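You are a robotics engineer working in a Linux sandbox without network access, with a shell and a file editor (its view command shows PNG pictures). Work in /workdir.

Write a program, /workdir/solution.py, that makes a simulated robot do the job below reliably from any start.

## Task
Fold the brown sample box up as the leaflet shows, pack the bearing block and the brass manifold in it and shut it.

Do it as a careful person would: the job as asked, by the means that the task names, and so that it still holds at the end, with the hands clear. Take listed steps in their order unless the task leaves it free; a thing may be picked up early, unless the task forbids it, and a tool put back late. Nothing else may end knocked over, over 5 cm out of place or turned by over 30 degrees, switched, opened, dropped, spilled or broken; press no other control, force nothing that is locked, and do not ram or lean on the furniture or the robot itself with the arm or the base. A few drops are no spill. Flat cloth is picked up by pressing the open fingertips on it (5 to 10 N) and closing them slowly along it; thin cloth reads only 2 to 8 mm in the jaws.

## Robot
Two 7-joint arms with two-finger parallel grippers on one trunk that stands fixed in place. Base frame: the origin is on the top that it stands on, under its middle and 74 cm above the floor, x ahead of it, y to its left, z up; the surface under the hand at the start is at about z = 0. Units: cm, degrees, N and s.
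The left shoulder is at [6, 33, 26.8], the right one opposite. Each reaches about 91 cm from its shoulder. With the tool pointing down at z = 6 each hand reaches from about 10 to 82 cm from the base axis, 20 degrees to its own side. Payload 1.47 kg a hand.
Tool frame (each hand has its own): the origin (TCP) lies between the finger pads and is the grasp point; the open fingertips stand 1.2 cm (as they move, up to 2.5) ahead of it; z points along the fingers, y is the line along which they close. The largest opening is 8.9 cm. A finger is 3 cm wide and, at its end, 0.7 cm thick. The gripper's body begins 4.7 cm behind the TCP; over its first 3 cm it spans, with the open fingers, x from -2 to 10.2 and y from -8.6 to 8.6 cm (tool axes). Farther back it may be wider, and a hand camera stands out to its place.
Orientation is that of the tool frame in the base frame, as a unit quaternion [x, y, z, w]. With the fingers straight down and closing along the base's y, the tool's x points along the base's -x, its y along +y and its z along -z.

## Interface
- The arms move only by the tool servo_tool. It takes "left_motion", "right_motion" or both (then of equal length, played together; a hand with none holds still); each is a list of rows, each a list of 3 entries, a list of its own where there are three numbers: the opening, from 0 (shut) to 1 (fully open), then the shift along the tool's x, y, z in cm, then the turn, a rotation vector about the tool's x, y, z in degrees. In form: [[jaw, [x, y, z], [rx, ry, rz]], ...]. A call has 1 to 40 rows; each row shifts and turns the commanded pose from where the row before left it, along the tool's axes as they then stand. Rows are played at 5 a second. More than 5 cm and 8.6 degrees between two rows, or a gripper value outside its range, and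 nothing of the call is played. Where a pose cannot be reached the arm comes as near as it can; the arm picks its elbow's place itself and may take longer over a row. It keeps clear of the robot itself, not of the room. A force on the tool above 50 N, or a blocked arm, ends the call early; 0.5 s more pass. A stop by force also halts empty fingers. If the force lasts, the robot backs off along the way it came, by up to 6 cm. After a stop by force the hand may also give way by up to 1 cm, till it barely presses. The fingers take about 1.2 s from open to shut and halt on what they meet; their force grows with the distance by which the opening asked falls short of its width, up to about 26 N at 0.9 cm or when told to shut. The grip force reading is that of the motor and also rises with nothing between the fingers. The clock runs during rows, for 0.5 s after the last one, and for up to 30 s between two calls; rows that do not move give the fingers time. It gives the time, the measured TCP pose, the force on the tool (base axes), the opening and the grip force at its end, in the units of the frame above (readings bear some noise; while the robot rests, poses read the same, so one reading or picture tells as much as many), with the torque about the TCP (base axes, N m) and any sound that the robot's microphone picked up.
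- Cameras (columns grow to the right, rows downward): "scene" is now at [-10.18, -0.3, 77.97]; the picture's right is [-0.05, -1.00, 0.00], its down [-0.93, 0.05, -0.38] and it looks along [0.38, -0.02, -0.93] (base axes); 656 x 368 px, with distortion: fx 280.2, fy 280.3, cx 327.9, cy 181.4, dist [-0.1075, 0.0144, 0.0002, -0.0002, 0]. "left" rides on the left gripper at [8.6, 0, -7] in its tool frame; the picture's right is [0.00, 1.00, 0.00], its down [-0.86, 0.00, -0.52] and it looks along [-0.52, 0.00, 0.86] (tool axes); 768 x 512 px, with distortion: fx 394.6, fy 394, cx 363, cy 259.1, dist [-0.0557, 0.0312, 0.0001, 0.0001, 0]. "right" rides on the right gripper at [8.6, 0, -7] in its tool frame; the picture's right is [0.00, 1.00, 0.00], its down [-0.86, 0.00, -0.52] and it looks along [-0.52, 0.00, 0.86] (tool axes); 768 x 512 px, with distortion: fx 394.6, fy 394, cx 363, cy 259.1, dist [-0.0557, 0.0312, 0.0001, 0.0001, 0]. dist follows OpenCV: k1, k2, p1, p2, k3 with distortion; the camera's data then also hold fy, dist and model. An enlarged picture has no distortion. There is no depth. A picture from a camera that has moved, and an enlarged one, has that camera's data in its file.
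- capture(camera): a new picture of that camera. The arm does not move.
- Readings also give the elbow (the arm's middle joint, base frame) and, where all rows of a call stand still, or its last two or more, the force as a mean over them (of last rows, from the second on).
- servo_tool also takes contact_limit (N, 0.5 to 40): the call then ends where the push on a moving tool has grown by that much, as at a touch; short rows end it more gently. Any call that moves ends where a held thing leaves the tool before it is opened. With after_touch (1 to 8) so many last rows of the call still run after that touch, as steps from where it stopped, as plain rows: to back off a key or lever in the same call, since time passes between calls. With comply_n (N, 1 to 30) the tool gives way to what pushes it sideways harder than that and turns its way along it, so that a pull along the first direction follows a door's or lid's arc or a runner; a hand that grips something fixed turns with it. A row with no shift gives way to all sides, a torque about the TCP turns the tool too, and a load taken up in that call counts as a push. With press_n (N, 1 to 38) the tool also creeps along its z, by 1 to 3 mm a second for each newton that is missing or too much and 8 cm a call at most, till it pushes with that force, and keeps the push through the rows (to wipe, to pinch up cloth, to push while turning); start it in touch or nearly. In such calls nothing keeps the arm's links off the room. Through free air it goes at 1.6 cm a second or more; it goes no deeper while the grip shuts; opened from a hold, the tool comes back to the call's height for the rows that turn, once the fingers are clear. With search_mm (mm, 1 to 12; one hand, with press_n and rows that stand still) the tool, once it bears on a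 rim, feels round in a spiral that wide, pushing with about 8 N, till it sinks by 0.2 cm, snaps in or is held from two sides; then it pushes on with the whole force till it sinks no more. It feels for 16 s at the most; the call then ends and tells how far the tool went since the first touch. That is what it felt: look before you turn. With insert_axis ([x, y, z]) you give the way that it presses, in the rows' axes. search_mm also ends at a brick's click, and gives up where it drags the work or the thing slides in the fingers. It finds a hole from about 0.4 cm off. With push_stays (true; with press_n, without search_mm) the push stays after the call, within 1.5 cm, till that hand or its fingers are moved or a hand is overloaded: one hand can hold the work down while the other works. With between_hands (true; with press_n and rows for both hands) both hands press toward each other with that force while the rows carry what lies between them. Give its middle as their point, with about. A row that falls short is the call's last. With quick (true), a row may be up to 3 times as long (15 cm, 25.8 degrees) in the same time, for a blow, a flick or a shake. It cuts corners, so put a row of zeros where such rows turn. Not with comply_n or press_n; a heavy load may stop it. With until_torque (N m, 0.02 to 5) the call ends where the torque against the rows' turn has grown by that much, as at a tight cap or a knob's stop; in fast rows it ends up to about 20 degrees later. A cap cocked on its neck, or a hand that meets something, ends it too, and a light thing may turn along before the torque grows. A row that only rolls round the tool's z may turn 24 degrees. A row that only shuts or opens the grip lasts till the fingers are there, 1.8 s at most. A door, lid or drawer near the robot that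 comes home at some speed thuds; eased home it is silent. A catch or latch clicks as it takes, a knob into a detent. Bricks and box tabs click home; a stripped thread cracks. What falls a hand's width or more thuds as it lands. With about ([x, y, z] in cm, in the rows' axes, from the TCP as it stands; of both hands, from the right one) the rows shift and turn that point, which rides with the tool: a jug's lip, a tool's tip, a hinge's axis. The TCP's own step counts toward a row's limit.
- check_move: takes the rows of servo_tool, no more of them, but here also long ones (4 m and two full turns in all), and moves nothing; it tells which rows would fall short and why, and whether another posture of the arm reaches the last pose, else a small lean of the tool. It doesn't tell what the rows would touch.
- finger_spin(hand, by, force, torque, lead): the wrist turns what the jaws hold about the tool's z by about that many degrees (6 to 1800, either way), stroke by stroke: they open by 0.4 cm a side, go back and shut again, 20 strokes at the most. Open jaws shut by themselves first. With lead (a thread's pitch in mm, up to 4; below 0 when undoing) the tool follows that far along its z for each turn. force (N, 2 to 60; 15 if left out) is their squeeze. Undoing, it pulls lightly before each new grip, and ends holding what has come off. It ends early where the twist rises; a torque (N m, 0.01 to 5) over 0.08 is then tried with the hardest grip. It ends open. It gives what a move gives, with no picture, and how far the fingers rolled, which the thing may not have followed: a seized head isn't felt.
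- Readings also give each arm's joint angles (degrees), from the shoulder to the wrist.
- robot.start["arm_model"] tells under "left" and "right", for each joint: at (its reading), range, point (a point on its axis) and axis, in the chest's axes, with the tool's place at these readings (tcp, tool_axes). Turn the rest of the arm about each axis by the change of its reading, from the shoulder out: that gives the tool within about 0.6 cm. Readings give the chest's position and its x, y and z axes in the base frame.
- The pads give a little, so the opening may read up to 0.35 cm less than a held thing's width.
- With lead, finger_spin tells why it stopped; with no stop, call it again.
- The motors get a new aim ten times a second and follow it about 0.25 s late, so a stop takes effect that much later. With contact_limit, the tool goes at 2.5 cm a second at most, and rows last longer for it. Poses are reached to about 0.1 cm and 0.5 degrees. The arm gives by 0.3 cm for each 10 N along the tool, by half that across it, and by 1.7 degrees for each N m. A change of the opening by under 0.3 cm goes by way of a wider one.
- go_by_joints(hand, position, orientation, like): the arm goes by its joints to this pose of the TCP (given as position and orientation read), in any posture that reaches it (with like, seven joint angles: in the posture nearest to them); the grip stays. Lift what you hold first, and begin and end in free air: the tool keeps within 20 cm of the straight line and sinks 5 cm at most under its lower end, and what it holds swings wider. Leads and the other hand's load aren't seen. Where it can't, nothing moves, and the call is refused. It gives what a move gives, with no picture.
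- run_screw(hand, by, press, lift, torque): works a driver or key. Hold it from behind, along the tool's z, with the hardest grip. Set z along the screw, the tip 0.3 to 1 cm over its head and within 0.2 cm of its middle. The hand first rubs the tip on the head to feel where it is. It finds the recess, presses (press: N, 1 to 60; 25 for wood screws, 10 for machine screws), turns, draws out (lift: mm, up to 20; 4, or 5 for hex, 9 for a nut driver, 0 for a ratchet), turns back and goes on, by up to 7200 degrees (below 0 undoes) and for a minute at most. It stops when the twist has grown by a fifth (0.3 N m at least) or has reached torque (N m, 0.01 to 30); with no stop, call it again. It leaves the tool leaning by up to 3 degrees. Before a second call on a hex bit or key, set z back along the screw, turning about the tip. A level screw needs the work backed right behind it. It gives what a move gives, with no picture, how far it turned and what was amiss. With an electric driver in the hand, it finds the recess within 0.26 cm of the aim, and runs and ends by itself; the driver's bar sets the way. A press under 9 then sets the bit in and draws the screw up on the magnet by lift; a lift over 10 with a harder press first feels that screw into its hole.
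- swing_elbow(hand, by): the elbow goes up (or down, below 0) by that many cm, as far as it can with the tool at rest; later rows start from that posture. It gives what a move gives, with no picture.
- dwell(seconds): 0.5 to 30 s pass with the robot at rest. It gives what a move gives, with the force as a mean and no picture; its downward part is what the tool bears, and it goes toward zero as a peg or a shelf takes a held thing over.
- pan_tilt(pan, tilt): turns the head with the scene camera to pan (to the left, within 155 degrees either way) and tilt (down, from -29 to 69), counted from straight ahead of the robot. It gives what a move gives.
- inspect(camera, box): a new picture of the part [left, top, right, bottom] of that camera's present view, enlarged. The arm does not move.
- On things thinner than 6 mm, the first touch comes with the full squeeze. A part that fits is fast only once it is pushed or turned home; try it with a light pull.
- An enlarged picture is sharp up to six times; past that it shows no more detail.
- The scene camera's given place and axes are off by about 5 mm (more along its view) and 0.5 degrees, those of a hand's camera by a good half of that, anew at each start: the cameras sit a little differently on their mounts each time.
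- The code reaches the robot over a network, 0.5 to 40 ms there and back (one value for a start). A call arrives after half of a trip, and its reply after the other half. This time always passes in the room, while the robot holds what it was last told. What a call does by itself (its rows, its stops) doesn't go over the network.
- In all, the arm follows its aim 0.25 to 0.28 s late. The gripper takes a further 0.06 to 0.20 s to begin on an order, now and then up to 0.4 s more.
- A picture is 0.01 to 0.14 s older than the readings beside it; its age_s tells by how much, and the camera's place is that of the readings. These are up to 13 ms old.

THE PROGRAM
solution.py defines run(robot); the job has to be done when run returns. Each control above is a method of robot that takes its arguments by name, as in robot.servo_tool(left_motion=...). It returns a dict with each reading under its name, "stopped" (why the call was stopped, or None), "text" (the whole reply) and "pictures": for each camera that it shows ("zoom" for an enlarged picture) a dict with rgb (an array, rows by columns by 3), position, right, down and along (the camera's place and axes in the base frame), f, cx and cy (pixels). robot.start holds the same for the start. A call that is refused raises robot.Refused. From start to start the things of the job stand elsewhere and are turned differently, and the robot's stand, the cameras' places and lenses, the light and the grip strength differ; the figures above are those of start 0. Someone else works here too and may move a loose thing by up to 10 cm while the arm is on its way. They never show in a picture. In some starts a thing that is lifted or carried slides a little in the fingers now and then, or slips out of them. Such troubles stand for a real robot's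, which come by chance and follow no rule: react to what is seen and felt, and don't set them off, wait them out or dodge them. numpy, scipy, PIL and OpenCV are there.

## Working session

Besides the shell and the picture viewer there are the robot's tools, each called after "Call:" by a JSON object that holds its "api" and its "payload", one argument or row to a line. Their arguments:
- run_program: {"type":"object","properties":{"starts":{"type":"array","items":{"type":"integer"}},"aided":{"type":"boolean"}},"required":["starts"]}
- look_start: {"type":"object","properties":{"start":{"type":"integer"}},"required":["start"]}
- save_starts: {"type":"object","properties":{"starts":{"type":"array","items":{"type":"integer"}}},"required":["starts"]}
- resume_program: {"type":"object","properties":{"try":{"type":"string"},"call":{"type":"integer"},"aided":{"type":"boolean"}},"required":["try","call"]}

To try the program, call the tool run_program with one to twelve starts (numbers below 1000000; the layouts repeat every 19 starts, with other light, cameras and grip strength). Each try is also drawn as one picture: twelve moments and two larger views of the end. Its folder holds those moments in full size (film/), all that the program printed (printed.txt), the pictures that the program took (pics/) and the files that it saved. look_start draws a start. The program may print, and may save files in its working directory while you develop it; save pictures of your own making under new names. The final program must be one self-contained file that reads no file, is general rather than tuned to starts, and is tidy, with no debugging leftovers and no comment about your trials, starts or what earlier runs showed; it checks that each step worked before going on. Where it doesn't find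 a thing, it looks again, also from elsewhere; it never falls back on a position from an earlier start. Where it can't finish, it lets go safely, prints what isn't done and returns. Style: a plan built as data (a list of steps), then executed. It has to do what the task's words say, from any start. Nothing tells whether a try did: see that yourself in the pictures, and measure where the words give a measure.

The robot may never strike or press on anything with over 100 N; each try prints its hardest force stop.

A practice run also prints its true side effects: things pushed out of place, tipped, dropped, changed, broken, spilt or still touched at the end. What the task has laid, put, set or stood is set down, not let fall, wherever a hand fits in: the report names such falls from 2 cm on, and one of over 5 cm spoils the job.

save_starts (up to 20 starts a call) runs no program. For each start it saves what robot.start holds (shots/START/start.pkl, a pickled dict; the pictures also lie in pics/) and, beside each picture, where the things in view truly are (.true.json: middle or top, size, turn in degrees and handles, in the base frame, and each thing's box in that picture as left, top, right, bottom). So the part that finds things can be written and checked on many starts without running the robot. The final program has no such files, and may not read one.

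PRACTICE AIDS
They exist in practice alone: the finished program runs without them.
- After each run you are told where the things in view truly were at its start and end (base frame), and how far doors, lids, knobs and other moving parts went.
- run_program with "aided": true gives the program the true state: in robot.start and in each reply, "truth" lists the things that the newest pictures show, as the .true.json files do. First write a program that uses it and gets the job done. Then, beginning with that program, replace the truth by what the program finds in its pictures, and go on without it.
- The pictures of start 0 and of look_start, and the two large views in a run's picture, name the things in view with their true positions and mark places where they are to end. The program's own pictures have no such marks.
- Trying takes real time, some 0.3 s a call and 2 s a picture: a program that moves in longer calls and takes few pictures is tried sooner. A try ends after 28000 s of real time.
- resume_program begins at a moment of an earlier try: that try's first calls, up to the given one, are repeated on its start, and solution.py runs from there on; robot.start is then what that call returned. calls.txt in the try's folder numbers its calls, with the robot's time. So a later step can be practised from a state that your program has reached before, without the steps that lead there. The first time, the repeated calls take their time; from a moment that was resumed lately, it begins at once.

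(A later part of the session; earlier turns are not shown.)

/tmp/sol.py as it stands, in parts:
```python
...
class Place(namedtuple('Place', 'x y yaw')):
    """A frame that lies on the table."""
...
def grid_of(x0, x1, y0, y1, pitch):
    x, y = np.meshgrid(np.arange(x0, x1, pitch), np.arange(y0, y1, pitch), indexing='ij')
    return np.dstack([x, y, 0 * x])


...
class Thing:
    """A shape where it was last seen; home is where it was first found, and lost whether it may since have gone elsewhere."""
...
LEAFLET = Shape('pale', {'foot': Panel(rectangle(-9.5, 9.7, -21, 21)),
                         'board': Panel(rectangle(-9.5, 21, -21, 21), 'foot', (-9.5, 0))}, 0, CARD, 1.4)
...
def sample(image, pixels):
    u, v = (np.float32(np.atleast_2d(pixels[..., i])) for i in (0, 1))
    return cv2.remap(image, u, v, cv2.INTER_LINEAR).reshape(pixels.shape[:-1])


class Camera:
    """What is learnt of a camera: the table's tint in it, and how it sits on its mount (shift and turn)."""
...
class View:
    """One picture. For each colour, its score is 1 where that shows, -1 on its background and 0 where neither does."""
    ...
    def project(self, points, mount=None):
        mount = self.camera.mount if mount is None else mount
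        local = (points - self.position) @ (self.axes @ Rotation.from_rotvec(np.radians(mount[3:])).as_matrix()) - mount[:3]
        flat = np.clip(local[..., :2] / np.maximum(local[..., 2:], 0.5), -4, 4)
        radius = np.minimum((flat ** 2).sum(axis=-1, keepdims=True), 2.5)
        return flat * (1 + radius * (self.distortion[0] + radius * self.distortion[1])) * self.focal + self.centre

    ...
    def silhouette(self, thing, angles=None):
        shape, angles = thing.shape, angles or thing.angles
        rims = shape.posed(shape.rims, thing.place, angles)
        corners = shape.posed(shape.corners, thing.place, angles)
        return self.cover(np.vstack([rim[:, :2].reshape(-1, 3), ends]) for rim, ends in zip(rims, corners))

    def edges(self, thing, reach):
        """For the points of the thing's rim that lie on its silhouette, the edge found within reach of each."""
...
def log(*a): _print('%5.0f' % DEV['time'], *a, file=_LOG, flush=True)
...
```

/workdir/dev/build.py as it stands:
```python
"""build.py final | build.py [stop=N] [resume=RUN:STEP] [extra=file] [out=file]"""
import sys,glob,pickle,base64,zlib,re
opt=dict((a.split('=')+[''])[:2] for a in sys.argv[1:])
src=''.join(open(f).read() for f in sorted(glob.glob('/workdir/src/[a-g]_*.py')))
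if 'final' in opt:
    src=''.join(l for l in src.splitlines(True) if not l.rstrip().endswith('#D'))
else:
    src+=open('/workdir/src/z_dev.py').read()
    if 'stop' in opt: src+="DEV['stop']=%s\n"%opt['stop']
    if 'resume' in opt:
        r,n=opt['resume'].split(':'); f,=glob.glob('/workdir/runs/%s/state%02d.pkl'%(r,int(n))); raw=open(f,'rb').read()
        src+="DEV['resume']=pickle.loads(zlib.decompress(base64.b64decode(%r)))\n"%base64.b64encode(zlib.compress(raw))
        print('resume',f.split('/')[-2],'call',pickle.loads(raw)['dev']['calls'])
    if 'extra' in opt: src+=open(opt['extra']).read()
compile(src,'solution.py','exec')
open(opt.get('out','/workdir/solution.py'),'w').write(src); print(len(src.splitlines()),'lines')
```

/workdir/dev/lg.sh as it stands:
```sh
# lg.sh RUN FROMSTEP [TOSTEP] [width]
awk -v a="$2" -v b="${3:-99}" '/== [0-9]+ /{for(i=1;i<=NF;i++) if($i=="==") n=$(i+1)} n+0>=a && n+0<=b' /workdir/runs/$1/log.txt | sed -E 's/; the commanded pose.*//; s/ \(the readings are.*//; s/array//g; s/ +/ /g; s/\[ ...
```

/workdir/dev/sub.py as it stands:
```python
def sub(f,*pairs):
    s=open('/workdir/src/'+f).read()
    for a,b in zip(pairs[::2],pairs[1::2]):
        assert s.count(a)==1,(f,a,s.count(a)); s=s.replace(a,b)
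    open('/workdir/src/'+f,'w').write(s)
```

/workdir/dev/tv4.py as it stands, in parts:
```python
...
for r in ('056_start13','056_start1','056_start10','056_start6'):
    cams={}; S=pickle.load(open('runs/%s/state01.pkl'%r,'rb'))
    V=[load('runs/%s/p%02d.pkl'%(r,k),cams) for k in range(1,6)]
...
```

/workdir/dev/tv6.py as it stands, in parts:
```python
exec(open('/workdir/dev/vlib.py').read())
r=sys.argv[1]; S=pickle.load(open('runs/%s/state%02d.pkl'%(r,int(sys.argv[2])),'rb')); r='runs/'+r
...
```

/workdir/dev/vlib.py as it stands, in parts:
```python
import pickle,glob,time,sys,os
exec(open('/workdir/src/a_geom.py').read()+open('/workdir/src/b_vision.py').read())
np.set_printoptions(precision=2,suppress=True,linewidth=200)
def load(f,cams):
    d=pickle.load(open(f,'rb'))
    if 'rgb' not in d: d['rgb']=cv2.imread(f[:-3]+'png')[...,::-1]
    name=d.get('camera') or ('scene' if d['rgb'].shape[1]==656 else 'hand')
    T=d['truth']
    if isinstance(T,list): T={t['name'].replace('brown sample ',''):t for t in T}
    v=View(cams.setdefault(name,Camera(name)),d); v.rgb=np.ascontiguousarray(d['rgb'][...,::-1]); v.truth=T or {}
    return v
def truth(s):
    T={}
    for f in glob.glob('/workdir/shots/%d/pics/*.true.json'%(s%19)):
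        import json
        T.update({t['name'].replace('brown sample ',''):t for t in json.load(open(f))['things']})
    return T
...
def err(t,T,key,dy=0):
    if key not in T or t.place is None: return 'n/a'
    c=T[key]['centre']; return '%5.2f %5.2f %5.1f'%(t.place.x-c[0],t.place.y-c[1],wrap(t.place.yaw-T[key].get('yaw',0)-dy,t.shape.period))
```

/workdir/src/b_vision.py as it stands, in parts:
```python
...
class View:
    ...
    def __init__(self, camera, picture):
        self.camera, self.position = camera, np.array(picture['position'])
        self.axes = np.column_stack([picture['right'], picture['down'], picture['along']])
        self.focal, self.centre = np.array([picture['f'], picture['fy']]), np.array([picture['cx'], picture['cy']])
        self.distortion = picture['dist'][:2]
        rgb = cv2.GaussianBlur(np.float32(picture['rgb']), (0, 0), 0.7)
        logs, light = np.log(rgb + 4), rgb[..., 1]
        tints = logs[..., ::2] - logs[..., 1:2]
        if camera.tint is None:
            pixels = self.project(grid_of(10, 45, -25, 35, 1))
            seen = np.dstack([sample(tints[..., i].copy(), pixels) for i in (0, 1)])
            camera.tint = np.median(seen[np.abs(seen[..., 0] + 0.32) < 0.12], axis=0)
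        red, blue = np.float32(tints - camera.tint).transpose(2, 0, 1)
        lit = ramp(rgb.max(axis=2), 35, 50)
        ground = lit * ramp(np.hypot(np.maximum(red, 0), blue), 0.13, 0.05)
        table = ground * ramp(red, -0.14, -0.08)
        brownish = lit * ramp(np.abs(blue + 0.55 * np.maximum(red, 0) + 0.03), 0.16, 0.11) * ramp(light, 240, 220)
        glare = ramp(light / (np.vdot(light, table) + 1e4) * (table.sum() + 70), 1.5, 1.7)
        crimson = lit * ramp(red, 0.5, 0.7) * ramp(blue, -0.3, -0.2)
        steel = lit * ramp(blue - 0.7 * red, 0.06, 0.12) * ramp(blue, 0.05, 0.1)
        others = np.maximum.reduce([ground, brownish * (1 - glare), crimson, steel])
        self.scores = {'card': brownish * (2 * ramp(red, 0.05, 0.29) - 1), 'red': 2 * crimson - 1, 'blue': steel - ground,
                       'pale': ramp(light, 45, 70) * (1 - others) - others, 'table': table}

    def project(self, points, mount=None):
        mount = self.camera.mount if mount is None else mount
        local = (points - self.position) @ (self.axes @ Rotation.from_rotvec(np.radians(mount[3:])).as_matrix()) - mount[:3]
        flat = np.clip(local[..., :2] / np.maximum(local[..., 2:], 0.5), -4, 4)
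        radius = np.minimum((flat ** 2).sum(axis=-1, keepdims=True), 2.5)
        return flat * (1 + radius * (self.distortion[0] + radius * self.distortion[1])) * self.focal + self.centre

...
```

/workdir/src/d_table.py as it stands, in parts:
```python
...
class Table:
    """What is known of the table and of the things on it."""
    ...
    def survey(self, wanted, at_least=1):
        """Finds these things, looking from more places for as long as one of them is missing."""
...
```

View /workdir/v/a.png

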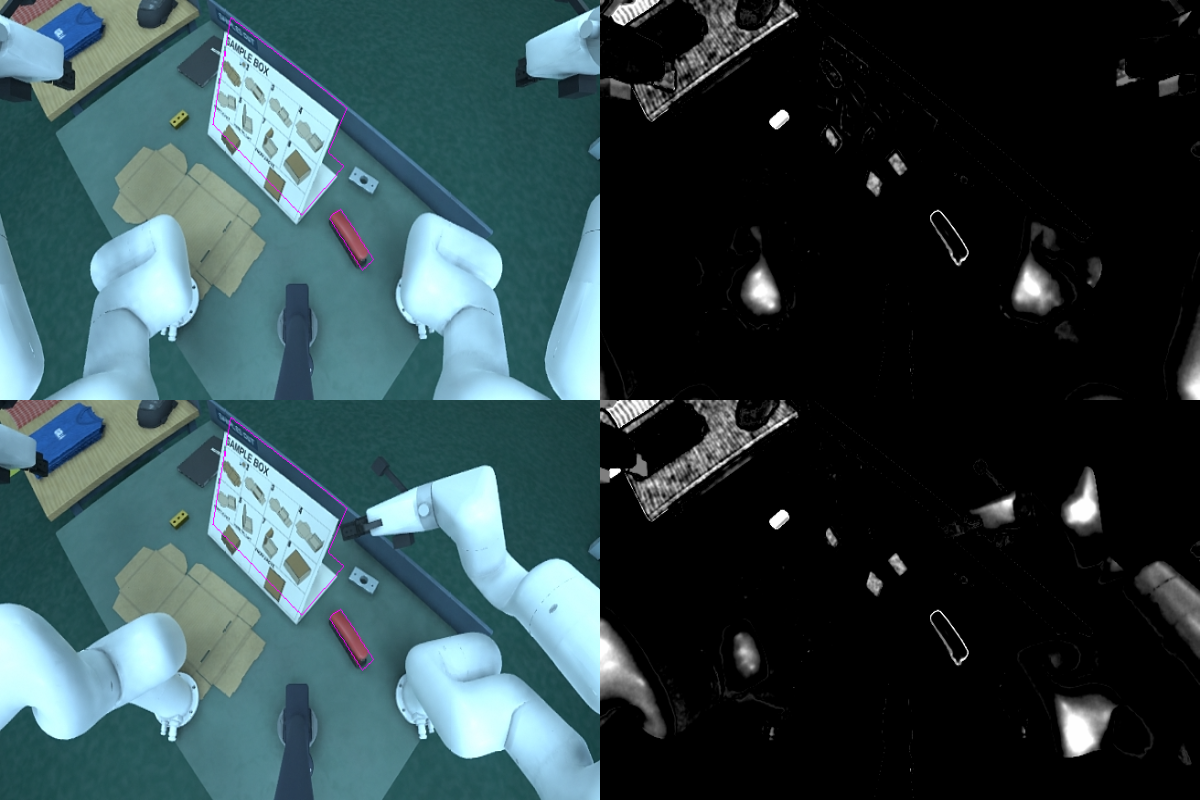

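```bash
cd /workdir && cat > /tmp/t.py <<'E'
exec(open('/workdir/dev/vlib.py').read())
im=cv2.imread('runs/067_start25/p03.png')[...,::-1].astype(np.float32)
im=cv2.GaussianBlur(im,(0,0),0.7)
L=np.log(im+4); t=L[...,::2]-L[...,1:2]
for n,(u,v) in dict(leaf=(320,110),leaf2=(345,150),leaf3=(250,95),table=(330,230),table2=(150,110),box=(200,190),block=(395,162),arm=(180,230),rail=(440,150),floor=(550,100)).items():
    print(n,im[v,u],t[v,u]-[-0.26,0.07])
E
python /tmp/t.py
cat > /tmp/t2.py <<'E'
exec(open('/workdir/dev/vlib.py').read())
# for all runs with survey state: scene camera leaflet visible share
for r in sorted(glob.glob('runs/0[4-7]*')):
    f=r+'/state01.pkl'
    if not os.path.exists(f) or not os.path.exists(r+'/p03.pkl'): continue
    S=pickle.load(open(f,'rb')); cams={}
    for n,(t,m) in S['cameras'].items(): cams[n]=Camera(n); cams[n].tint,cams[n].mount=t,m
    try: v=load(r+'/p03.pkl',cams)
    except Exception as e: continue
    if v.camera.name!='scene': continue
    L=Thing('leaflet',LEAFLET,S['things'][0][2],Place(*S['things'][0][0]))
    e=v.edges(L,0.6)
    m=cv2.erode(v.silhouette(L),np.ones((9,9)))>0
    rgb=cv2.GaussianBlur(np.float32(v.rgb[...,::-1]),(0,0),0.7)
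    px=rgb[m]; br=px[px[:,1]>np.percentile(px[:,1],60)]; med=np.median(br,axis=0)
    lg=np.log(med+4)
    tb=np.median(rgb[v.scores['table']>0.9],axis=0)
    print(r,e.right,e.wrong,'tint',v.camera.tint,'leaf',med,lg[::2]-lg[1]-v.camera.tint,'table',tb,'mount',v.camera.mount)
E
python /tmp/t2.py
```

```text
leaf [195.18 247.91 254.35] [ 0.03 -0.04]
leaf2 [162.71 214.31 231.88] [-0.01  0.01]
leaf3 [144.97 176.   174.63] [ 0.07 -0.08]
table [ 77.52 125.88 132.88] [-0.21 -0.02]
table2 [ 74.19 122.58 129.81] [-0.22 -0.01]
box [133.62 151.69 132.83] [ 0.14 -0.2 ]
block [ 94.13 137.78 161.71] [-0.11  0.09]
arm [186.82 245.2  254.94] [-0.01 -0.03]
rail [ 52.58  87.13 114.11] [-0.22  0.19]
floor [34.36 78.91 79.91] [-0.51 -0.06]
runs/056_start1 189 0 tint [-0.35 -0.02] leaf [192.47 224.09 227.59] [0.2  0.03] table [ 75.77 110.38 108.36] mount [0. 0. 0. 0. 0. 0.]
runs/056_start10 186 0 tint [-0.29 -0.06] leaf [183.9  201.78 196.68] [0.2  0.04] table [70.5  96.37 90.91] mount [0. 0. 0. 0. 0. 0.]
runs/056_start13 102 3 tint [-0.27 -0.06] leaf [218.79 232.83 229.66] [0.21 0.05] table [ 87.04 115.96 109.29] mount [0. 0. 0. 0. 0. 0.]
runs/056_start6 160 22 tint [-0.32 -0.05] leaf [198.92 227.36 226.44] [0.19 0.05] table [ 81.72 113.8  108.2 ] mount [0. 0. 0. 0. 0. 0.]
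runs/062_start0 190 0 tint [-0.32 -0.04] leaf [199.05 221.39 219.82] [0.22 0.03] table [ 76.47 107.51 103.67] mount [-0.36 -0.33  0.71 -0.41  0.54  0.02]
runs/062_start1 189 0 tint [-0.35 -0.02] leaf [192.34 223.94 227.3 ] [0.2  0.03] table [ 75.77 110.35 108.39] mount [ 0.22 -0.26 -0.07 -0.07  0.22 -0.27]
runs/062_start13 191 0 tint [-0.27 -0.06] leaf [218.7  232.78 229.59] [0.21 0.05] table [ 86.86 115.71 109.08] mount [-0.01 -0.33 -0.28 -0.97  0.1  -0.17]
runs/062_start6 184 10 tint [-0.32 -0.05] leaf [198.76 227.18 226.14] [0.19 0.05] table [ 81.66 113.73 108.09] mount [ 0.79 -0.25 -0.71 -0.01  0.14 -0.55]
runs/065_start0 188 0 tint [-0.33 -0.04] leaf [198.84 221.04 219.5 ] [0.22 0.03] table [ 76.34 107.34 103.5 ] mount [-0.32 -0.33  0.74 -0.41  0.53  0.01]
runs/065_start1 189 0 tint [-0.35 -0.02] leaf [192.34 223.95 227.3 ] [0.2  0.03] table [ 75.77 110.35 108.39] mount [ 0.22 -0.26 -0.07 -0.07  0.22 -0.27]
runs/065_start13 190 0 tint [-0.27 -0.06] leaf [217.87 231.95 228.87] [0.21 0.05] table [ 86.47 115.24 108.64] mount [-0.01 -0.3  -0.29 -0.96  0.12 -0.22]
runs/065_start6 184 10 tint [-0.32 -0.05] leaf [198.68 227.14 226.08] [0.19 0.05] table [ 81.66 113.72 108.07] mount [ 0.78 -0.25 -0.71 -0.01  0.14 -0.52]
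runs/066_start0 189 1 tint [-0.32 -0.04] leaf [199.1  221.47 219.88] [0.22 0.03] table [ 76.5  107.54 103.66] mount [-0.38 -0.35  0.7  -0.42  0.57 -0.01]
runs/066_start1 189 0 tint [-0.35 -0.02] leaf [192.34 223.94 227.3 ] [0.2  0.03] table [ 75.77 110.35 108.39] mount [ 0.22 -0.26 -0.07 -0.07  0.22 -0.27]
runs/066_start13 190 0 tint [-0.27 -0.06] leaf [217.87 231.95 228.87] [0.21 0.05] table [ 86.47 115.24 108.64] mount [-0.01 -0.3  -0.28 -0.96  0.12 -0.2 ]
runs/066_start6 184 10 tint [-0.32 -0.05] leaf [198.68 227.14 226.08] [0.19 0.05] table [ 81.66 113.72 108.07] mount [ 0.78 -0.25 -0.71 -0.01  0.14 -0.52]
runs/067_start20 189 0 tint [-0.32 -0.04] leaf [201.1  228.13 227.38] [0.2  0.04] table [ 80.7  114.47 110.01] mount [ 0.25 -0.53 -0.47 -0.03  0.19 -0.08]
runs/067_start24 196 0 tint [-0.3  -0.05] leaf [207.95 230.76 227.77] [0.2  0.04] table [ 78.76 108.28 103.04] mount [ 0.04 -0.62 -0.4  -0.14  0.22  0.49]
runs/067_start25 3 172 tint [-0.26  0.07] leaf [191.43 245.6  254.5 ] [ 0.01 -0.03] table [173.63 228.71 250.71] mount [-0.16  0.2  -0.01 -1.6  -0.47 -0.11]
runs/067_start29 190 0 tint [-0.37 -0.01] leaf [174.71 207.19 210.72] [0.2  0.02] table [ 71.34 106.68 105.73] mount [ 0.14 -0.29 -0.31 -0.67  0.15  0.46]
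```

Call:
{"api": "save_starts", "payload": {
  "starts": [1000,1001,1002,1003,1004,1005,1006,1007,1008,1009,1010,1011,1012,1013,1014,1015,1016,1017,1018,1019]
}}

```text
shots/1000: start.pkl, pics/000_scene.true.json, pics/000_right.true.json, pics/000_left.true.json
shots/1001: start.pkl, pics/000_scene.true.json, pics/000_right.true.json, pics/000_left.true.json
shots/1002: start.pkl, pics/000_scene.true.json, pics/000_right.true.json, pics/000_left.true.json
shots/1003: start.pkl, pics/000_scene.true.json, pics/000_right.true.json, pics/000_left.true.json
shots/1004: start.pkl, pics/000_scene.true.json, pics/000_right.true.json, pics/000_left.true.json
shots/1005: start.pkl, pics/000_scene.true.json, pics/000_right.true.json, pics/000_left.true.json
shots/1006: start.pkl, pics/000_scene.true.json, pics/000_right.true.json, pics/000_left.true.json
shots/1007: start.pkl, pics/000_scene.true.json, pics/000_right.true.json, pics/000_left.true.json
shots/1008: start.pkl, pics/000_scene.true.json, pics/000_right.true.json, pics/000_left.true.json
shots/1009: start.pkl, pics/000_scene.true.json, pics/000_right.true.json, pics/000_left.true.json
shots/1010: start.pkl, pics/000_scene.true.json, pics/000_right.true.json, pics/000_left.true.json
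shots/1011: start.pkl, pics/000_scene.true.json, pics/000_right.true.json, pics/000_left.true.json
shots/1012: start.pkl, pics/000_scene.true.json, pics/000_right.true.json, pics/000_left.true.json
shots/1013: start.pkl, pics/000_scene.true.json, pics/000_right.true.json, pics/000_left.true.json
shots/1014: start.pkl, pics/000_scene.true.json, pics/000_right.true.json, pics/000_left.true.json
shots/1015: start.pkl, pics/000_scene.true.json, pics/000_right.true.json, pics/000_left.true.json
shots/1016: start.pkl, pics/000_scene.true.json, pics/000_right.true.json, pics/000_left.true.json
shots/1017: start.pkl, pics/000_scene.true.json, pics/000_right.true.json, pics/000_left.true.json
shots/1018: start.pkl, pics/000_scene.true.json, pics/000_right.true.json, pics/000_left.true.json
shots/1019: start.pkl, pics/000_scene.true.json, pics/000_right.true.json, pics/000_left.true.json
```

Call:
{"api": "save_starts", "payload": {
  "starts": [1020,1021,1022,1023,1024,1025,1026,1027,1028,1029,1030,1031,1032,1033,1034,1035,1036,1037,1038,1039]
}}

```text
shots/1020: start.pkl, pics/000_scene.true.json, pics/000_right.true.json, pics/000_left.true.json
shots/1021: start.pkl, pics/000_scene.true.json, pics/000_right.true.json, pics/000_left.true.json
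shots/1022: start.pkl, pics/000_scene.true.json, pics/000_right.true.json, pics/000_left.true.json
shots/1023: start.pkl, pics/000_scene.true.json, pics/000_right.true.json, pics/000_left.true.json
shots/1024: start.pkl, pics/000_scene.true.json, pics/000_right.true.json, pics/000_left.true.json
shots/1025: start.pkl, pics/000_scene.true.json, pics/000_right.true.json, pics/000_left.true.json
shots/1026: start.pkl, pics/000_scene.true.json, pics/000_right.true.json, pics/000_left.true.json
shots/1027: start.pkl, pics/000_scene.true.json, pics/000_right.true.json, pics/000_left.true.json
shots/1028: start.pkl, pics/000_scene.true.json, pics/000_right.true.json, pics/000_left.true.json
shots/1029: start.pkl, pics/000_scene.true.json, pics/000_right.true.json, pics/000_left.true.json
shots/1030: start.pkl, pics/000_scene.true.json, pics/000_right.true.json, pics/000_left.true.json
shots/1031: start.pkl, pics/000_scene.true.json, pics/000_right.true.json, pics/000_left.true.json
shots/1032: start.pkl, pics/000_scene.true.json, pics/000_right.true.json, pics/000_left.true.json
shots/1033: start.pkl, pics/000_scene.true.json, pics/000_right.true.json, pics/000_left.true.json
shots/1034: start.pkl, pics/000_scene.true.json, pics/000_right.true.json, pics/000_left.true.json
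shots/1035: start.pkl, pics/000_scene.true.json, pics/000_right.true.json, pics/000_left.true.json
shots/1036: start.pkl, pics/000_scene.true.json, pics/000_right.true.json, pics/000_left.true.json
shots/1037: start.pkl, pics/000_scene.true.json, pics/000_right.true.json, pics/000_left.true.json
shots/1038: start.pkl, pics/000_scene.true.json, pics/000_right.true.json, pics/000_left.true.json
shots/1039: start.pkl, pics/000_scene.true.json, pics/000_right.true.json, pics/000_left.true.json
```

```bash
cd /workdir && cat > dev/casts.py <<'E'
exec(open('/workdir/dev/vlib.py').read())
ims=[]
for s in sorted(int(os.path.basename(p)) for p in glob.glob('shots/*')):
    d=pickle.load(open('shots/%d/start.pkl'%s,'rb')); out=[]
    for n in ('scene','left','right'):
        p=d['pictures'][n]; v=View(Camera(n),p)
        rgb=cv2.GaussianBlur(np.float32(p['rgb']),(0,0),0.7); L=np.log(rgb+4); t=L[...,::2]-L[...,1:2]
        px=v.project(grid_of(5,55,-45,60,1))
        a=np.dstack([sample(c.copy(),px) for c in (t[...,0],t[...,1],rgb[...,1])]).reshape(-1,3); a=a[a[:,2]>40]
        lo=np.percentile(a[:,0],20); m=np.median(a[np.abs(a[:,0]-lo)<0.05],axis=0); m=np.median(a[np.hypot(*(a[:,:2]-m[:2]).T)<0.06],axis=0)
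        out.append('%5.2f %5.2f %3.0f %s'%(*m,'*' if np.abs(m[:2]-v.camera.tint).max()>0.02 else ' '))
    print(s,' | '.join(out))
    if s>=1000: ims.append(cv2.resize(d['pictures']['scene']['rgb'][...,::-1],(240,135),interpolation=cv2.INTER_AREA))
cv2.imwrite('v/a.png',np.vstack([np.hstack(ims[i:i+5]) for i in range(0,40,5)]))
E
python dev/casts.py
```

```text
0 -0.33 -0.04 101   | -0.31 -0.02 102 * | -0.35 -0.03  99  
1 -0.36 -0.02  99   | -0.36 -0.01 140   | -0.31 -0.06 117  
2 -0.34 -0.02  83   | -0.31 -0.03  87   | -0.34 -0.01 117  
3 -0.34 -0.03  98   | -0.16  0.01 221 * | -0.36 -0.02 123  
4 -0.35 -0.00 104   | -0.12  0.01 189 * | -0.34 -0.03 129 *
5 -0.33 -0.03 119   | -0.32 -0.03 133   | -0.31 -0.04 102  
6 -0.33 -0.05  96   | -0.34 -0.08 118   | -0.13 -0.02 171 *
7 -0.33 -0.03  97   | -0.33 -0.02 136   | -0.33 -0.04  95  
8 -0.36 -0.02  99   | -0.35 -0.01  95 * | -0.32 -0.05 106  
9 -0.30 -0.05 108   | -0.31 -0.02 107   | -0.32 -0.02 100  
10 -0.30 -0.06  91   | -0.31 -0.03  91   | -0.34 -0.05  97 *
11 -0.30 -0.09  86   | -0.13 -0.03 216 * | -0.35 -0.06 107  
12 -0.33 -0.06  73   | -0.13 -0.01 176 * | -0.35 -0.05  96  
13 -0.27 -0.06 106   | -0.31 -0.05 112   | -0.30 -0.06 120  
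14 -0.30 -0.04 108   | -0.29 -0.01 118   | -0.33 -0.02 126 *
15 -0.24 -0.14 118   | -0.14 -0.03 232 * | -0.29 -0.08 173 *
16 -0.33 -0.05 109   | -0.32 -0.07 117   | -0.33 -0.07 122  
17 -0.33 -0.02  97   | -0.29 -0.04 111   | -0.09 -0.01 186 *
18 -0.37  0.02 108   | -0.32 -0.04 109   | -0.34 -0.04 113 *
1000 -0.35 -0.04  99   | -0.13 -0.02 180 * | -0.31 -0.04 118  
1001 -0.30 -0.07  96   | -0.24 -0.08 101   | -0.27 -0.07  75  
1002 -0.35  0.00  99   | -0.32  0.01 116   | -0.31 -0.04 106 *
1003 -0.35 -0.06  85   | -0.13 -0.04 207 * | -0.37 -0.07 120  
1004 -0.38 -0.02  85   | -0.34 -0.04 122   | -0.30 -0.06 127  
1005 -0.35 -0.04 104   | -0.33 -0.05 143   | -0.26 -0.06 122 *
1006 -0.25 -0.06  98   | -0.30 -0.05 111   | -0.27 -0.05 110  
1007 -0.37 -0.01 116   | -0.10 -0.00 208 * | -0.32 -0.02 119  
1008 -0.34 -0.05 109   | -0.40 -0.00 107 * | -0.30 -0.04 127 *
1009 -0.29 -0.07 103   | -0.25 -0.08 110   | -0.26 -0.09 118  
1010 -0.33 -0.00  85   | -0.31 -0.03  86   | -0.33 -0.01 129  
1011 -0.33 -0.00  92   | -0.31 -0.04 115 * | -0.33  0.01 143 *
1012 -0.29 -0.05  89   | -0.30 -0.05 112   | -0.33 -0.02 100  
1013 -0.33 -0.06  86   | -0.34 -0.07 126   | -0.35 -0.02  89  
1014 -0.29 -0.09  92   | -0.19 -0.16 106 * | -0.11 -0.03 162 *
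1015 -0.34 -0.01  97   | -0.32 -0.02 126 * | -0.29 -0.01 164  
1016 -0.30 -0.01  96   | -0.30 -0.05 120   | -0.26 -0.08  95  
1017 -0.28 -0.10  93   | -0.29 -0.09 106   | -0.28 -0.12  99 *
1018 -0.32 -0.05 110   | -0.08 -0.03 234 * | -0.37 -0.04 146  
1019 -0.34 -0.02  96   | -0.11 -0.01 184 * | -0.37 -0.00 121  
1020 -0.28 -0.07  87   | -0.26 -0.07  91   | -0.30 -0.06 101  
1021 -0.34 -0.05 104   | -0.32 -0.03  94   | -0.28 -0.06 110  
1022 -0.32 -0.05 116   | -0.12 -0.01 231 * | -0.33 -0.03 148  
1023 -0.33 -0.05 120   | -0.34 -0.04 129   | -0.30 -0.05 135  
1024 -0.34 -0.03 129   | -0.33  0.00 136   | -0.11  0.01 208  
1025 -0.35 -0.05 103   | -0.16 -0.02 203 * | -0.35 -0.03 140  
1026 -0.28 -0.05  96   | -0.30 -0.02  87   | -0.30 -0.01 102  
1027 -0.32 -0.04  88   | -0.30 -0.07  95   | -0.35 -0.04 145  
1028 -0.31 -0.05  89   | -0.33 -0.04  98   | -0.33 -0.04 118  
1029 -0.30 -0.08 107   | -0.30 -0.12 109 * | -0.27 -0.12 130  
1030 -0.33 -0.05 106   | -0.15  0.01 195 * | -0.32 -0.06 154 *
1031 -0.26 -0.10 112   | -0.34 -0.06 162   | -0.32 -0.06 104  
1032 -0.30 -0.06  83   | -0.30 -0.07 105   | -0.22  0.08 104 *
1033 -0.33 -0.07  91   | -0.31 -0.08 125   | -0.36 -0.05  92  
1034 -0.33 -0.04  94   | -0.31 -0.05  97 * | -0.33 -0.01 163  
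1035 -0.32 -0.05  88   | -0.32 -0.06 125   | -0.37 -0.02  78  
1036 -0.36 -0.03 100   | -0.35 -0.02 107   | -0.36 -0.03  94 *
1037 -0.28 -0.08 103   | -0.06 -0.04 175 * | -0.32 -0.02 140  
1038 -0.32 -0.05 102   | -0.12 -0.04 179 * | -0.26 -0.10 115  
1039 -0.34 -0.02  79   | -0.34 -0.02  87   | -0.37  0.04 145  
numpy/_core/fromnumeric.py:3860: RuntimeWarning: Mean of empty slice.
  return _methods._mean(a, axis=axis, dtype=dtype,
numpy/_core/_methods.py:136: RuntimeWarning: invalid value encountered in divide
  ret = um.true_divide(
```

View /workdir/v/a.png

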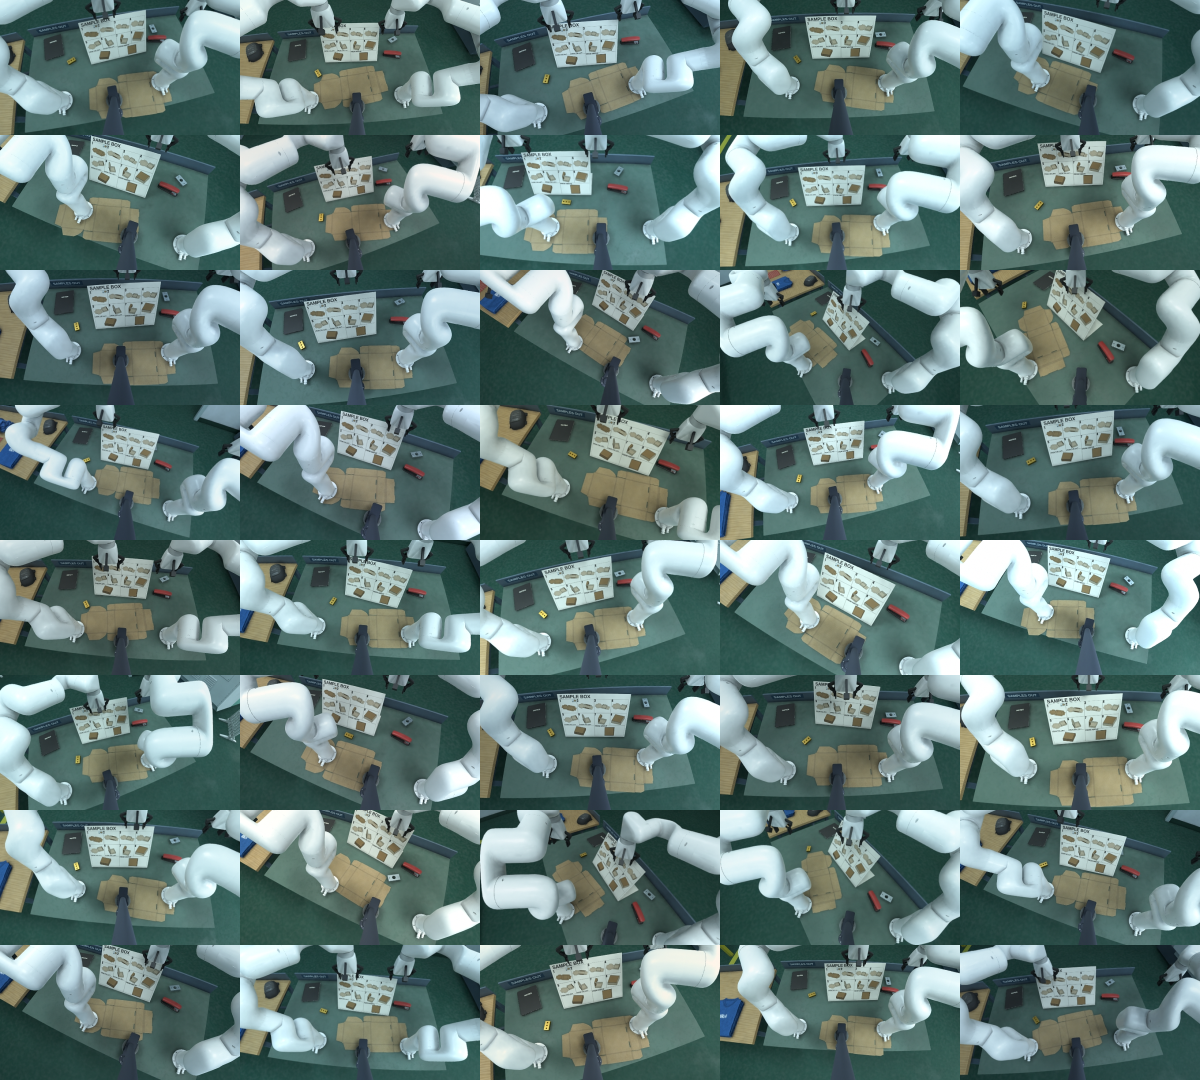

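```bash
cd /workdir && python - <<'E'
exec(open('dev/sub.py').read())
sub('b_vision.py','''            pixels = self.project(grid_of(10, 45, -25, 35, 1))
            seen = np.dstack([sample(tints[..., i].copy(), pixels) for i in (0, 1)])
            camera.tint = np.median(seen[np.abs(seen[..., 0] + 0.32) < 0.12], axis=0)
''','''            camera.tint = self.table_tint(tints)
''','''    def project(self, points, mount=None):''','''    def table_tint(self, tints):
        """The table is the greenest of the large surfaces before the robot."""
        pixels = self.project(grid_of(5, 50, -35, 45, 1))
        seen = np.dstack([sample(tints[..., i].copy(), pixels) for i in (0, 1)])
        seen = seen[(seen[..., 0] > -0.58) & (seen[..., 0] < -0.1)]
        tint = np.median(seen[np.abs(seen[:, 0] - np.percentile(seen[:, 0], 25)) < 0.05], axis=0)
        return np.median(seen[np.linalg.norm(seen - tint, axis=1) < 0.08], axis=0)

    def project(self, points, mount=None):''')
E
cat > /tmp/t3.py <<'E'
exec(open('/workdir/dev/vlib.py').read())
seen=set()
for r in sorted(glob.glob('runs/0[4-7]*'))[::-1]:
    f=r+'/state01.pkl'; s=r.split('start')[-1]
    if not os.path.exists(r+'/p03.pkl') or s in seen: continue
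    S=pickle.load(open(f,'rb')) if os.path.exists(f) else None
    cams={}
    try: V=[load(r+'/p%02d.pkl'%k,cams) for k in (1,2,3)]
    except Exception as e: continue
    if V[2].camera.name!='scene': continue
    seen.add(s)
    print(r,' | '.join('%s %s %.2f'%(v.camera.tint, S['cameras'][v.camera.name][0] if S else '',v.scores['table'].mean()) for v in V))
E
python /tmp/t3.py; ls runs | tr '\n' ' '
```

```text
runs/067_start29 [-0.32 -0.03] [-0.32 -0.03] 0.36 | [-0.31 -0.04] [-0.3  -0.04] 0.28 | [-0.37 -0.01] [-0.37 -0.01] 0.17
runs/067_start25 [-0.32  0.  ] [-0.32  0.  ] 0.33 | [-0.28 -0.04] [-0.28 -0.04] 0.24 | [-0.47  0.05] [-0.26  0.07] 0.21
runs/067_start24 [-0.29 -0.04] [-0.29 -0.04] 0.40 | [-0.33 -0.04] [-0.32 -0.04] 0.31 | [-0.31 -0.05] [-0.3  -0.05] 0.25
runs/067_start20 [-0.31 -0.01] [-0.31 -0.01] 0.34 | [-0.29 -0.04] [-0.29 -0.04] 0.34 | [-0.33 -0.04] [-0.32 -0.04] 0.19
runs/066_start6 [-0.34 -0.08] [-0.34 -0.08] 0.33 | [-0.32 -0.07] [-0.32 -0.07] 0.24 | [-0.32 -0.05] [-0.32 -0.05] 0.22
runs/066_start13 [-0.31 -0.05] [-0.31 -0.05] 0.30 | [-0.29 -0.05] [-0.29 -0.05] 0.32 | [-0.27 -0.06] [-0.27 -0.06] 0.20
runs/066_start1 [-0.35 -0.01] [-0.34 -0.01] 0.35 | [-0.29 -0.05] [-0.29 -0.05] 0.34 | [-0.36 -0.02] [-0.35 -0.02] 0.21
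runs/066_start0 [-0.31 -0.02] [-0.3  -0.02] 0.42 | [-0.35 -0.02] [-0.35 -0.03] 0.30 | [-0.33 -0.04] [-0.32 -0.04] 0.21
runs/056_start10 [-0.31 -0.03] [-0.31 -0.03] 0.35 | [-0.32 -0.04] [-0.32 -0.05] 0.27 | [-0.29 -0.06] [-0.29 -0.06] 0.18
002_start4 003_start7 004_start13 005_start13 006_start4 007_start4 008_start13 009_start13 010_start13 011_start13 012_start13 013_start13 014_start13 015_start13 016_start13 017_start13 018_start13 019_start13 020_start13 021_start13 022_start13 023_start13 024_start13 025_start13 026_start13 027_start13 028_start13 029_start13 030_start13 031_start13 032_start13 033_start13 034_start13 035_start13 036_start13 037_start13 038_start13 039_start13 040_start13 041_start13 042_start13 043_start13 044_start13 045_start13 046_start13 047_start13 048_start13 049_start13 050_start13 051_start10 051_start14 051_start16 051_start5 051_start6 051_start8 052_start13 053_start13 054_start13 055_start0 055_start1 055_start10 055_start11 055_start14 055_start16 055_start2 055_start5 055_start6 055_start7 055_start8 055_start9 056_start1 056_start10 056_start13 056_start6 057_start13 058_start1 059_start1 060_start13 061_start13 062_start0 062_start1 062_start13 062_start6 063_start13 064_start13 065_start0 065_start1 065_start13 065_start6 066_start0 066_start1 066_start13 066_start6 067_start20 067_start24 067_start25 067_start29 068_start29 069_start29 070_start29 071_start29 072_start29 073_start29 074_start29 075_start29 
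```

```bash
cd /workdir && cat > dev/tv7.py <<'E'
"""offline survey from a run's first five pictures"""
exec(open('/workdir/dev/vlib.py').read())
exec(open('/workdir/src/d_table.py').read())
from types import SimpleNamespace as NS
import json
def log(*a): print('     ',*a)
for r in sys.argv[1:]:
    s=int(r.split('start')[-1]); T=truth(s); r='runs/'+r
    hands=[NS(side=k,aim=NS(p=np.zeros(3)),arm=NS(foot=np.array([6,33*k,0]))) for k in (1,-1)]
    t=Table(NS(hands=hands)); k=[0]
    t.look_out=lambda *a:None
    def views(*names):
        V=[]
        for n in names:
            k[0]+=1; V.append(load(r+'/p%02d.pkl'%k[0],t.cameras)); assert V[-1].camera.name==n
        return V
    t.views=views
    def told(th,*a):
        key={'manifold':'brass manifold'}.get(th.name,th.name)
        print('  ',th.name,np.array(th.place),err(th,T,key,90 if th.name=='leaflet' else 0),[x[:3] for x in getattr(th,'share',[])])
    print(r); t.survey(t.things,2); print('   mount',t.cameras['scene'].mount)
E
python dev/tv7.py 067_start25 067_start20 066_start6
```

```text
runs/067_start25
   leaflet [ 45.85   9.27 -42.96] -0.25  0.17   0.0 [(np.float64(0.95), 1.48, 's'), (np.float64(1.0), 1.36, 'l'), (np.float64(1.0), 1.03, 'l')]
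   rail [ 30.55 -40.71 -45.  ] n/a [(np.float64(0.89), 1.12, 'r'), (np.float64(0.7), 0.94, 'r'), (np.float64(0.99), 0.83, 'r'), (np.float64(0.99), 0.82, 'r'), (np.float64(1.0), 0.71, 'l')]
   box [ 24.76  29.93 -34.73]  0.06  0.23   1.3 [(np.float64(1.0), 1.81, 'l'), (np.float64(0.71), 1.68, 'l'), (np.float64(1.0), 1.53, 's'), (np.float64(0.8), 1.44, 's'), (np.float64(1.0), 1.31, 'l')]
   stapler [ 20.03 -14.26  32.68] n/a [(np.float64(0.99), 1.36, 's'), (np.float64(0.79), 1.32, 'r')]
   bearing block [ 36.54 -20.83  55.19] -0.16  0.07   0.2 [(np.float64(1.0), 2.03, 'r'), (np.float64(0.83), 1.78, 'l'), (np.float64(1.0), 1.36, 's')]
   manifold [ 58.72  42.31 -40.84] -0.08  0.31   0.2 [(np.float64(1.0), 1.88, 'l'), (np.float64(1.0), 1.83, 'l'), (np.float64(1.0), 1.43, 'l'), (np.float64(1.0), 1.38, 'l'), (np.float64(1.0), 1.23, 's')]
   mount [ 0.56 -0.06 -0.54 -0.15  0.21  0.22]
runs/067_start20
   leaflet [33.12 -0.44 -3.79]  0.12 -0.24   0.2 [(np.float64(1.0), 1.64, 's'), (np.float64(1.0), 1.06, 'l')]
   rail [60.68 25.48  0.23] n/a [(np.float64(1.0), 1.48, 'l'), (np.float64(1.0), 1.36, 'r'), (np.float64(0.87), 1.13, 'l'), (np.float64(0.89), 0.92, 'r'), (np.float64(0.86), 0.74, 's')]
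   box [  0.33 -16.68  -7.71]  0.63 -0.28   1.3 [(np.float64(0.99), 1.34, 's'), (np.float64(0.74), 0.93, 'r')]
   stapler [ 34.82 -36.72  76.86]  0.32 -0.72  -0.1 [(np.float64(0.85), 1.92, 'r'), (np.float64(0.87), 1.66, 'r'), (np.float64(1.0), 1.15, 's')]
   bearing block [ 50.96 -42.61   0.26]  0.56 -0.11   0.3 [(np.float64(1.0), 2.16, 'r'), (np.float64(1.0), 2.07, 'r'), (np.float64(1.0), 2.05, 'r'), (np.float64(1.0), 1.64, 'r'), (np.float64(1.0), 1.36, 's')]
   manifold [28.74 32.12 32.09]  0.04  0.02   0.1 [(np.float64(1.0), 2.1, 'l'), (np.float64(1.0), 1.56, 's'), (np.float64(1.0), 1.42, 'l'), (np.float64(1.0), 1.33, 'l')]
   mount [ 0.24 -0.53 -0.44 -0.02  0.2  -0.08]
runs/066_start6
   leaflet [ 46.07   8.74 -42.92] -0.03 -0.36   0.1 [(np.float64(0.95), 1.49, 's'), (np.float64(1.0), 1.35, 'l'), (np.float64(0.95), 0.91, 's')]
   rail [ 31.14 -40.65 -44.99] n/a [(np.float64(1.0), 0.99, 'r'), (np.float64(0.94), 0.99, 'r'), (np.float64(0.99), 0.9, 'r'), (np.float64(0.71), 0.87, 'r'), (np.float64(1.0), 0.7, 'l')]
   box [ 24.88  29.24 -34.94]  0.18 -0.46   1.1 [(np.float64(1.0), 1.82, 'l'), (np.float64(0.73), 1.69, 'l'), (np.float64(1.0), 1.55, 's'), (np.float64(0.81), 1.46, 's'), (np.float64(1.0), 1.27, 'l')]
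   stapler [ 20.26 -14.67  32.61] n/a [(np.float64(0.98), 1.32, 's'), (np.float64(0.78), 0.73, 'r')]
   bearing block [ 36.83 -21.21  55.16]  0.13 -0.31   0.2 [(np.float64(1.0), 2.03, 'r'), (np.float64(0.85), 1.83, 'l'), (np.float64(1.0), 1.35, 's')]
   manifold [ 58.78  41.72 -40.78] -0.02 -0.28   0.2 [(np.float64(1.0), 1.91, 'l'), (np.float64(1.0), 1.87, 'l'), (np.float64(1.0), 1.52, 'l'), (np.float64(1.0), 1.41, 'l'), (np.float64(1.0), 1.27, 's')]
   mount [ 0.78 -0.26 -0.67 -0.01  0.14 -0.52]
```

```bash
cd /workdir && sh dev/lg.sh 067_start20 1 4 130 | grep -vE "bear|elbow|pressed|dragged" | head -70
```

```text
 23 == 1 move the leaflet away call 15 real 34
 23 leaflet to [50.38 -0.38 0.23] 40.80053886063349
 23 slide left [-2. 20. 13.14] [-0.17 -0.94 -0.3] [-0.47 0.34 -0.81] [50.38 -0.38 0.23]
 36 <6> leaflet (33.1 -0.4 -3.9) err 0.13 -0.22 0.1 sh 1.00
 47 <7> leaflet (50.2 -0.4 -0.2) err 0.10 -0.25 0.8 sh 1.00
 52 == 2 clear the work area call 28 real 63
 56 <8> manifold (28.6 32.1 32.4) err -0.08 0.04 0.4 sh 1.00
 56 carry manifold left [30. 40. -12.95] lift 7 3 z [0. 0. -1.]
 63 GRASP manifold 9
 68 set l tip [29.87 40.09 0.32] err [-0.13 0.09 0.17] F [0 0 -4] w 3.2 [-26 -15 12 173 9 22 -35]
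 70 <10> manifold (30.0 40.1 -12.9) err -0.01 0.02 0.1 sh 1.00
 70 == 3 lay the blank out call 39 real 90
 70 drag [('left', (9.5, 23, 0), ([0., 0., -1.])), ('right', (10.8, 5, 0), ([-0.2, -0.1, -1.]))] [2.71 -15.36 -7.]
 78 <13> box (0.2 -16.2 -7.8) err 0.52 0.25 1.2 sh 0.98
 87 <16> box (3.2 -15.5 -6.6) err 0.51 0.08 0.4 sh 1.00
 87 drag [('left', (6.5, 22, 0), ([0., 0., -1.])), ('right', (10.8, 5, 0), ([0., 0., -1.]))] [10.75 -11.23 -4.43]
 92 <19> box (3.2 -15.6 -6.8) err 0.50 -0.03 0.2 sh 1.00
 104 <22> box (11.7 -10.8 -5.2) err 0.51 -0.04 0.8 sh 1.00
 104 drag [('left', (0, 21, 0), ([0., 0., -1.])), ('right', (10.8, -5, 0), ([0., 0., -1.]))] [18.89 -6.68 -2.59]
 107 <25> box (11.7 -10.8 -5.1) err 0.51 0.03 0.9 sh 1.00
 113 >> stopped in row 13 (right hand): F changed by as much as was asked
 115 <28> box (15.0 -9.2 -3.4) err 0.49 -0.13 0.6 sh 1.00
 115 drag [('left', (0, 21, 0), ([0., 0., -1.])), ('right', (10.8, -10, 0), ([0., 0., -1.]))] [22.01 -4.98 -1.27]
 118 <31> box (14.9 -9.3 -3.4) err 0.44 -0.18 0.6 sh 1.00
 123 >> stopped in row 6 (right hand): F changed by as much as was asked
 125 <34> box (16.3 -8.8 -3.1) err 0.39 -0.17 0.9 sh 1.00
 125 drag [('left', (0, 21, 0), ([0., 0., -1.])), ('right', (10.8, -10, 0), ([-0.2, -0. , -1.]))] [18.46 -7.38 -2.44]
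 133 <37> box (19.0 -7.1 -1.8) err 0.51 -0.04 0.2 sh 1.00
 133 drag [('left', (0, 27, 0), ([-0.2, -0. , -1.])), ('right', (0, 12.3, 0), ([0., 0., -1.]))] [26.11 -2.5 -0.]
 140 <40> box (18.9 -7.2 -2.2) err 0.35 -0.14 -0.2 sh 1.00
 145 >> stopped in row 8 (right hand): F passed its limit at 50 N
 147 <43> box (20.1 -5.8 -3.9) err 0.25 -0.12 0.1 sh 1.00
 147 drag [('left', (0, 27, 0), ([-0.2, -0. , -1.])), ('right', (0, -12.3, 0), ([-0.2, -0. , -1.]))] [26.11 -2.5 -0.]
 152 <46> box (20.0 -5.7 -2.9) err 0.08 0.02 1.1 sh 1.00
 163 <49> box (26.7 -2.2 -0.4) err 0.03 -0.03 0.6 sh 0.99
 163 drag [('left', (0, 21, 0), ([0., 0., -1.])), ('right', (0, -12.3, 0), ([0., 0., -1.]))] [26.11 -2.5 0.]
 167 <52> box (26.8 -2.2 -0.4) err 0.13 -0.05 0.6 sh 0.95
 174 <55> box (26.1 -2.4 -0.3) err 0.11 0.02 0.7 sh 0.93
 187 <61> box (25.9 -2.1 -1.0) err -0.12 0.32 0.0 sh 0.99
 187 <61> box (26.0 -2.3 -1.3) err 0.03 0.13 -0.3 
 187 mounts [-0.09 -0.57 0.75 -0.48 0.05 0.19] [0.03 -0.04 0.35 -0.49 -0.4 0.26]
 187 == 4 fold up the near side wall call 152 real 325
 190 <63> box (26.1 -2.2 -1.3) err 0.10 0.20 -0.3 nw=2 sh 1.00
 190 <63> box (26.1 -2.2 -1.3) err 0.10 0.20 -0.3 sh 1.00
 204 holds r tip [-0. -5. 0.27] err [0.36 0.38 0.88] F [-1 -2 28] w 0.0 [64 -2 -7 163 73 10 -13]
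 204 <64> box (26.1 -2.1 -1.1) err 0.14 0.29 -0.1 sh 1.00
 204 <64> box (26.1 -2.1 -1.1) err 0.14 0.29 -0.1 sh 1.00
 209 touch 0.04 l tip [3.45 0.08 0.18] err [0.61 0.09 0.01] F [12 -3 5] w 4.21 [-13 -43 100 147 62 44 126]
 213 lifted l tip [1.58 0.04 4.04] err [0.44 0.05 0.06] F [12 -4 7] w 4.22 [-9 -43 90 146 55 49 126]
 220 [65l] nw=18
 220 <65> box (26.3 -2.1 -1.6) err 0.08 0.31 0.4 nw=17 sh 1.00
 220 <65> box (26.3 -2.1 -1.6) err 0.08 0.31 0.4 sh 1.00
 233 bent 143.9 l tip [-4.87 0.15 2.77] err [0.18 0.15 0.25] F [8 -3 12] w 4.13 [-17 -30 96 152 36 25 137]
 248 [66l] nw=86 nfe=-11 nbe=-11
 248 <66> box (26.5 -2.1 -1.5) err 0.16 0.29 0.5 nw=85 sh 0.95
 248 <66> box (26.5 -2.1 -1.5) err 0.16 0.29 0.5 sh 0.95
```

```bash
cd /workdir && python dev/build.py && nproc
```

```text
1753 lines
2
```

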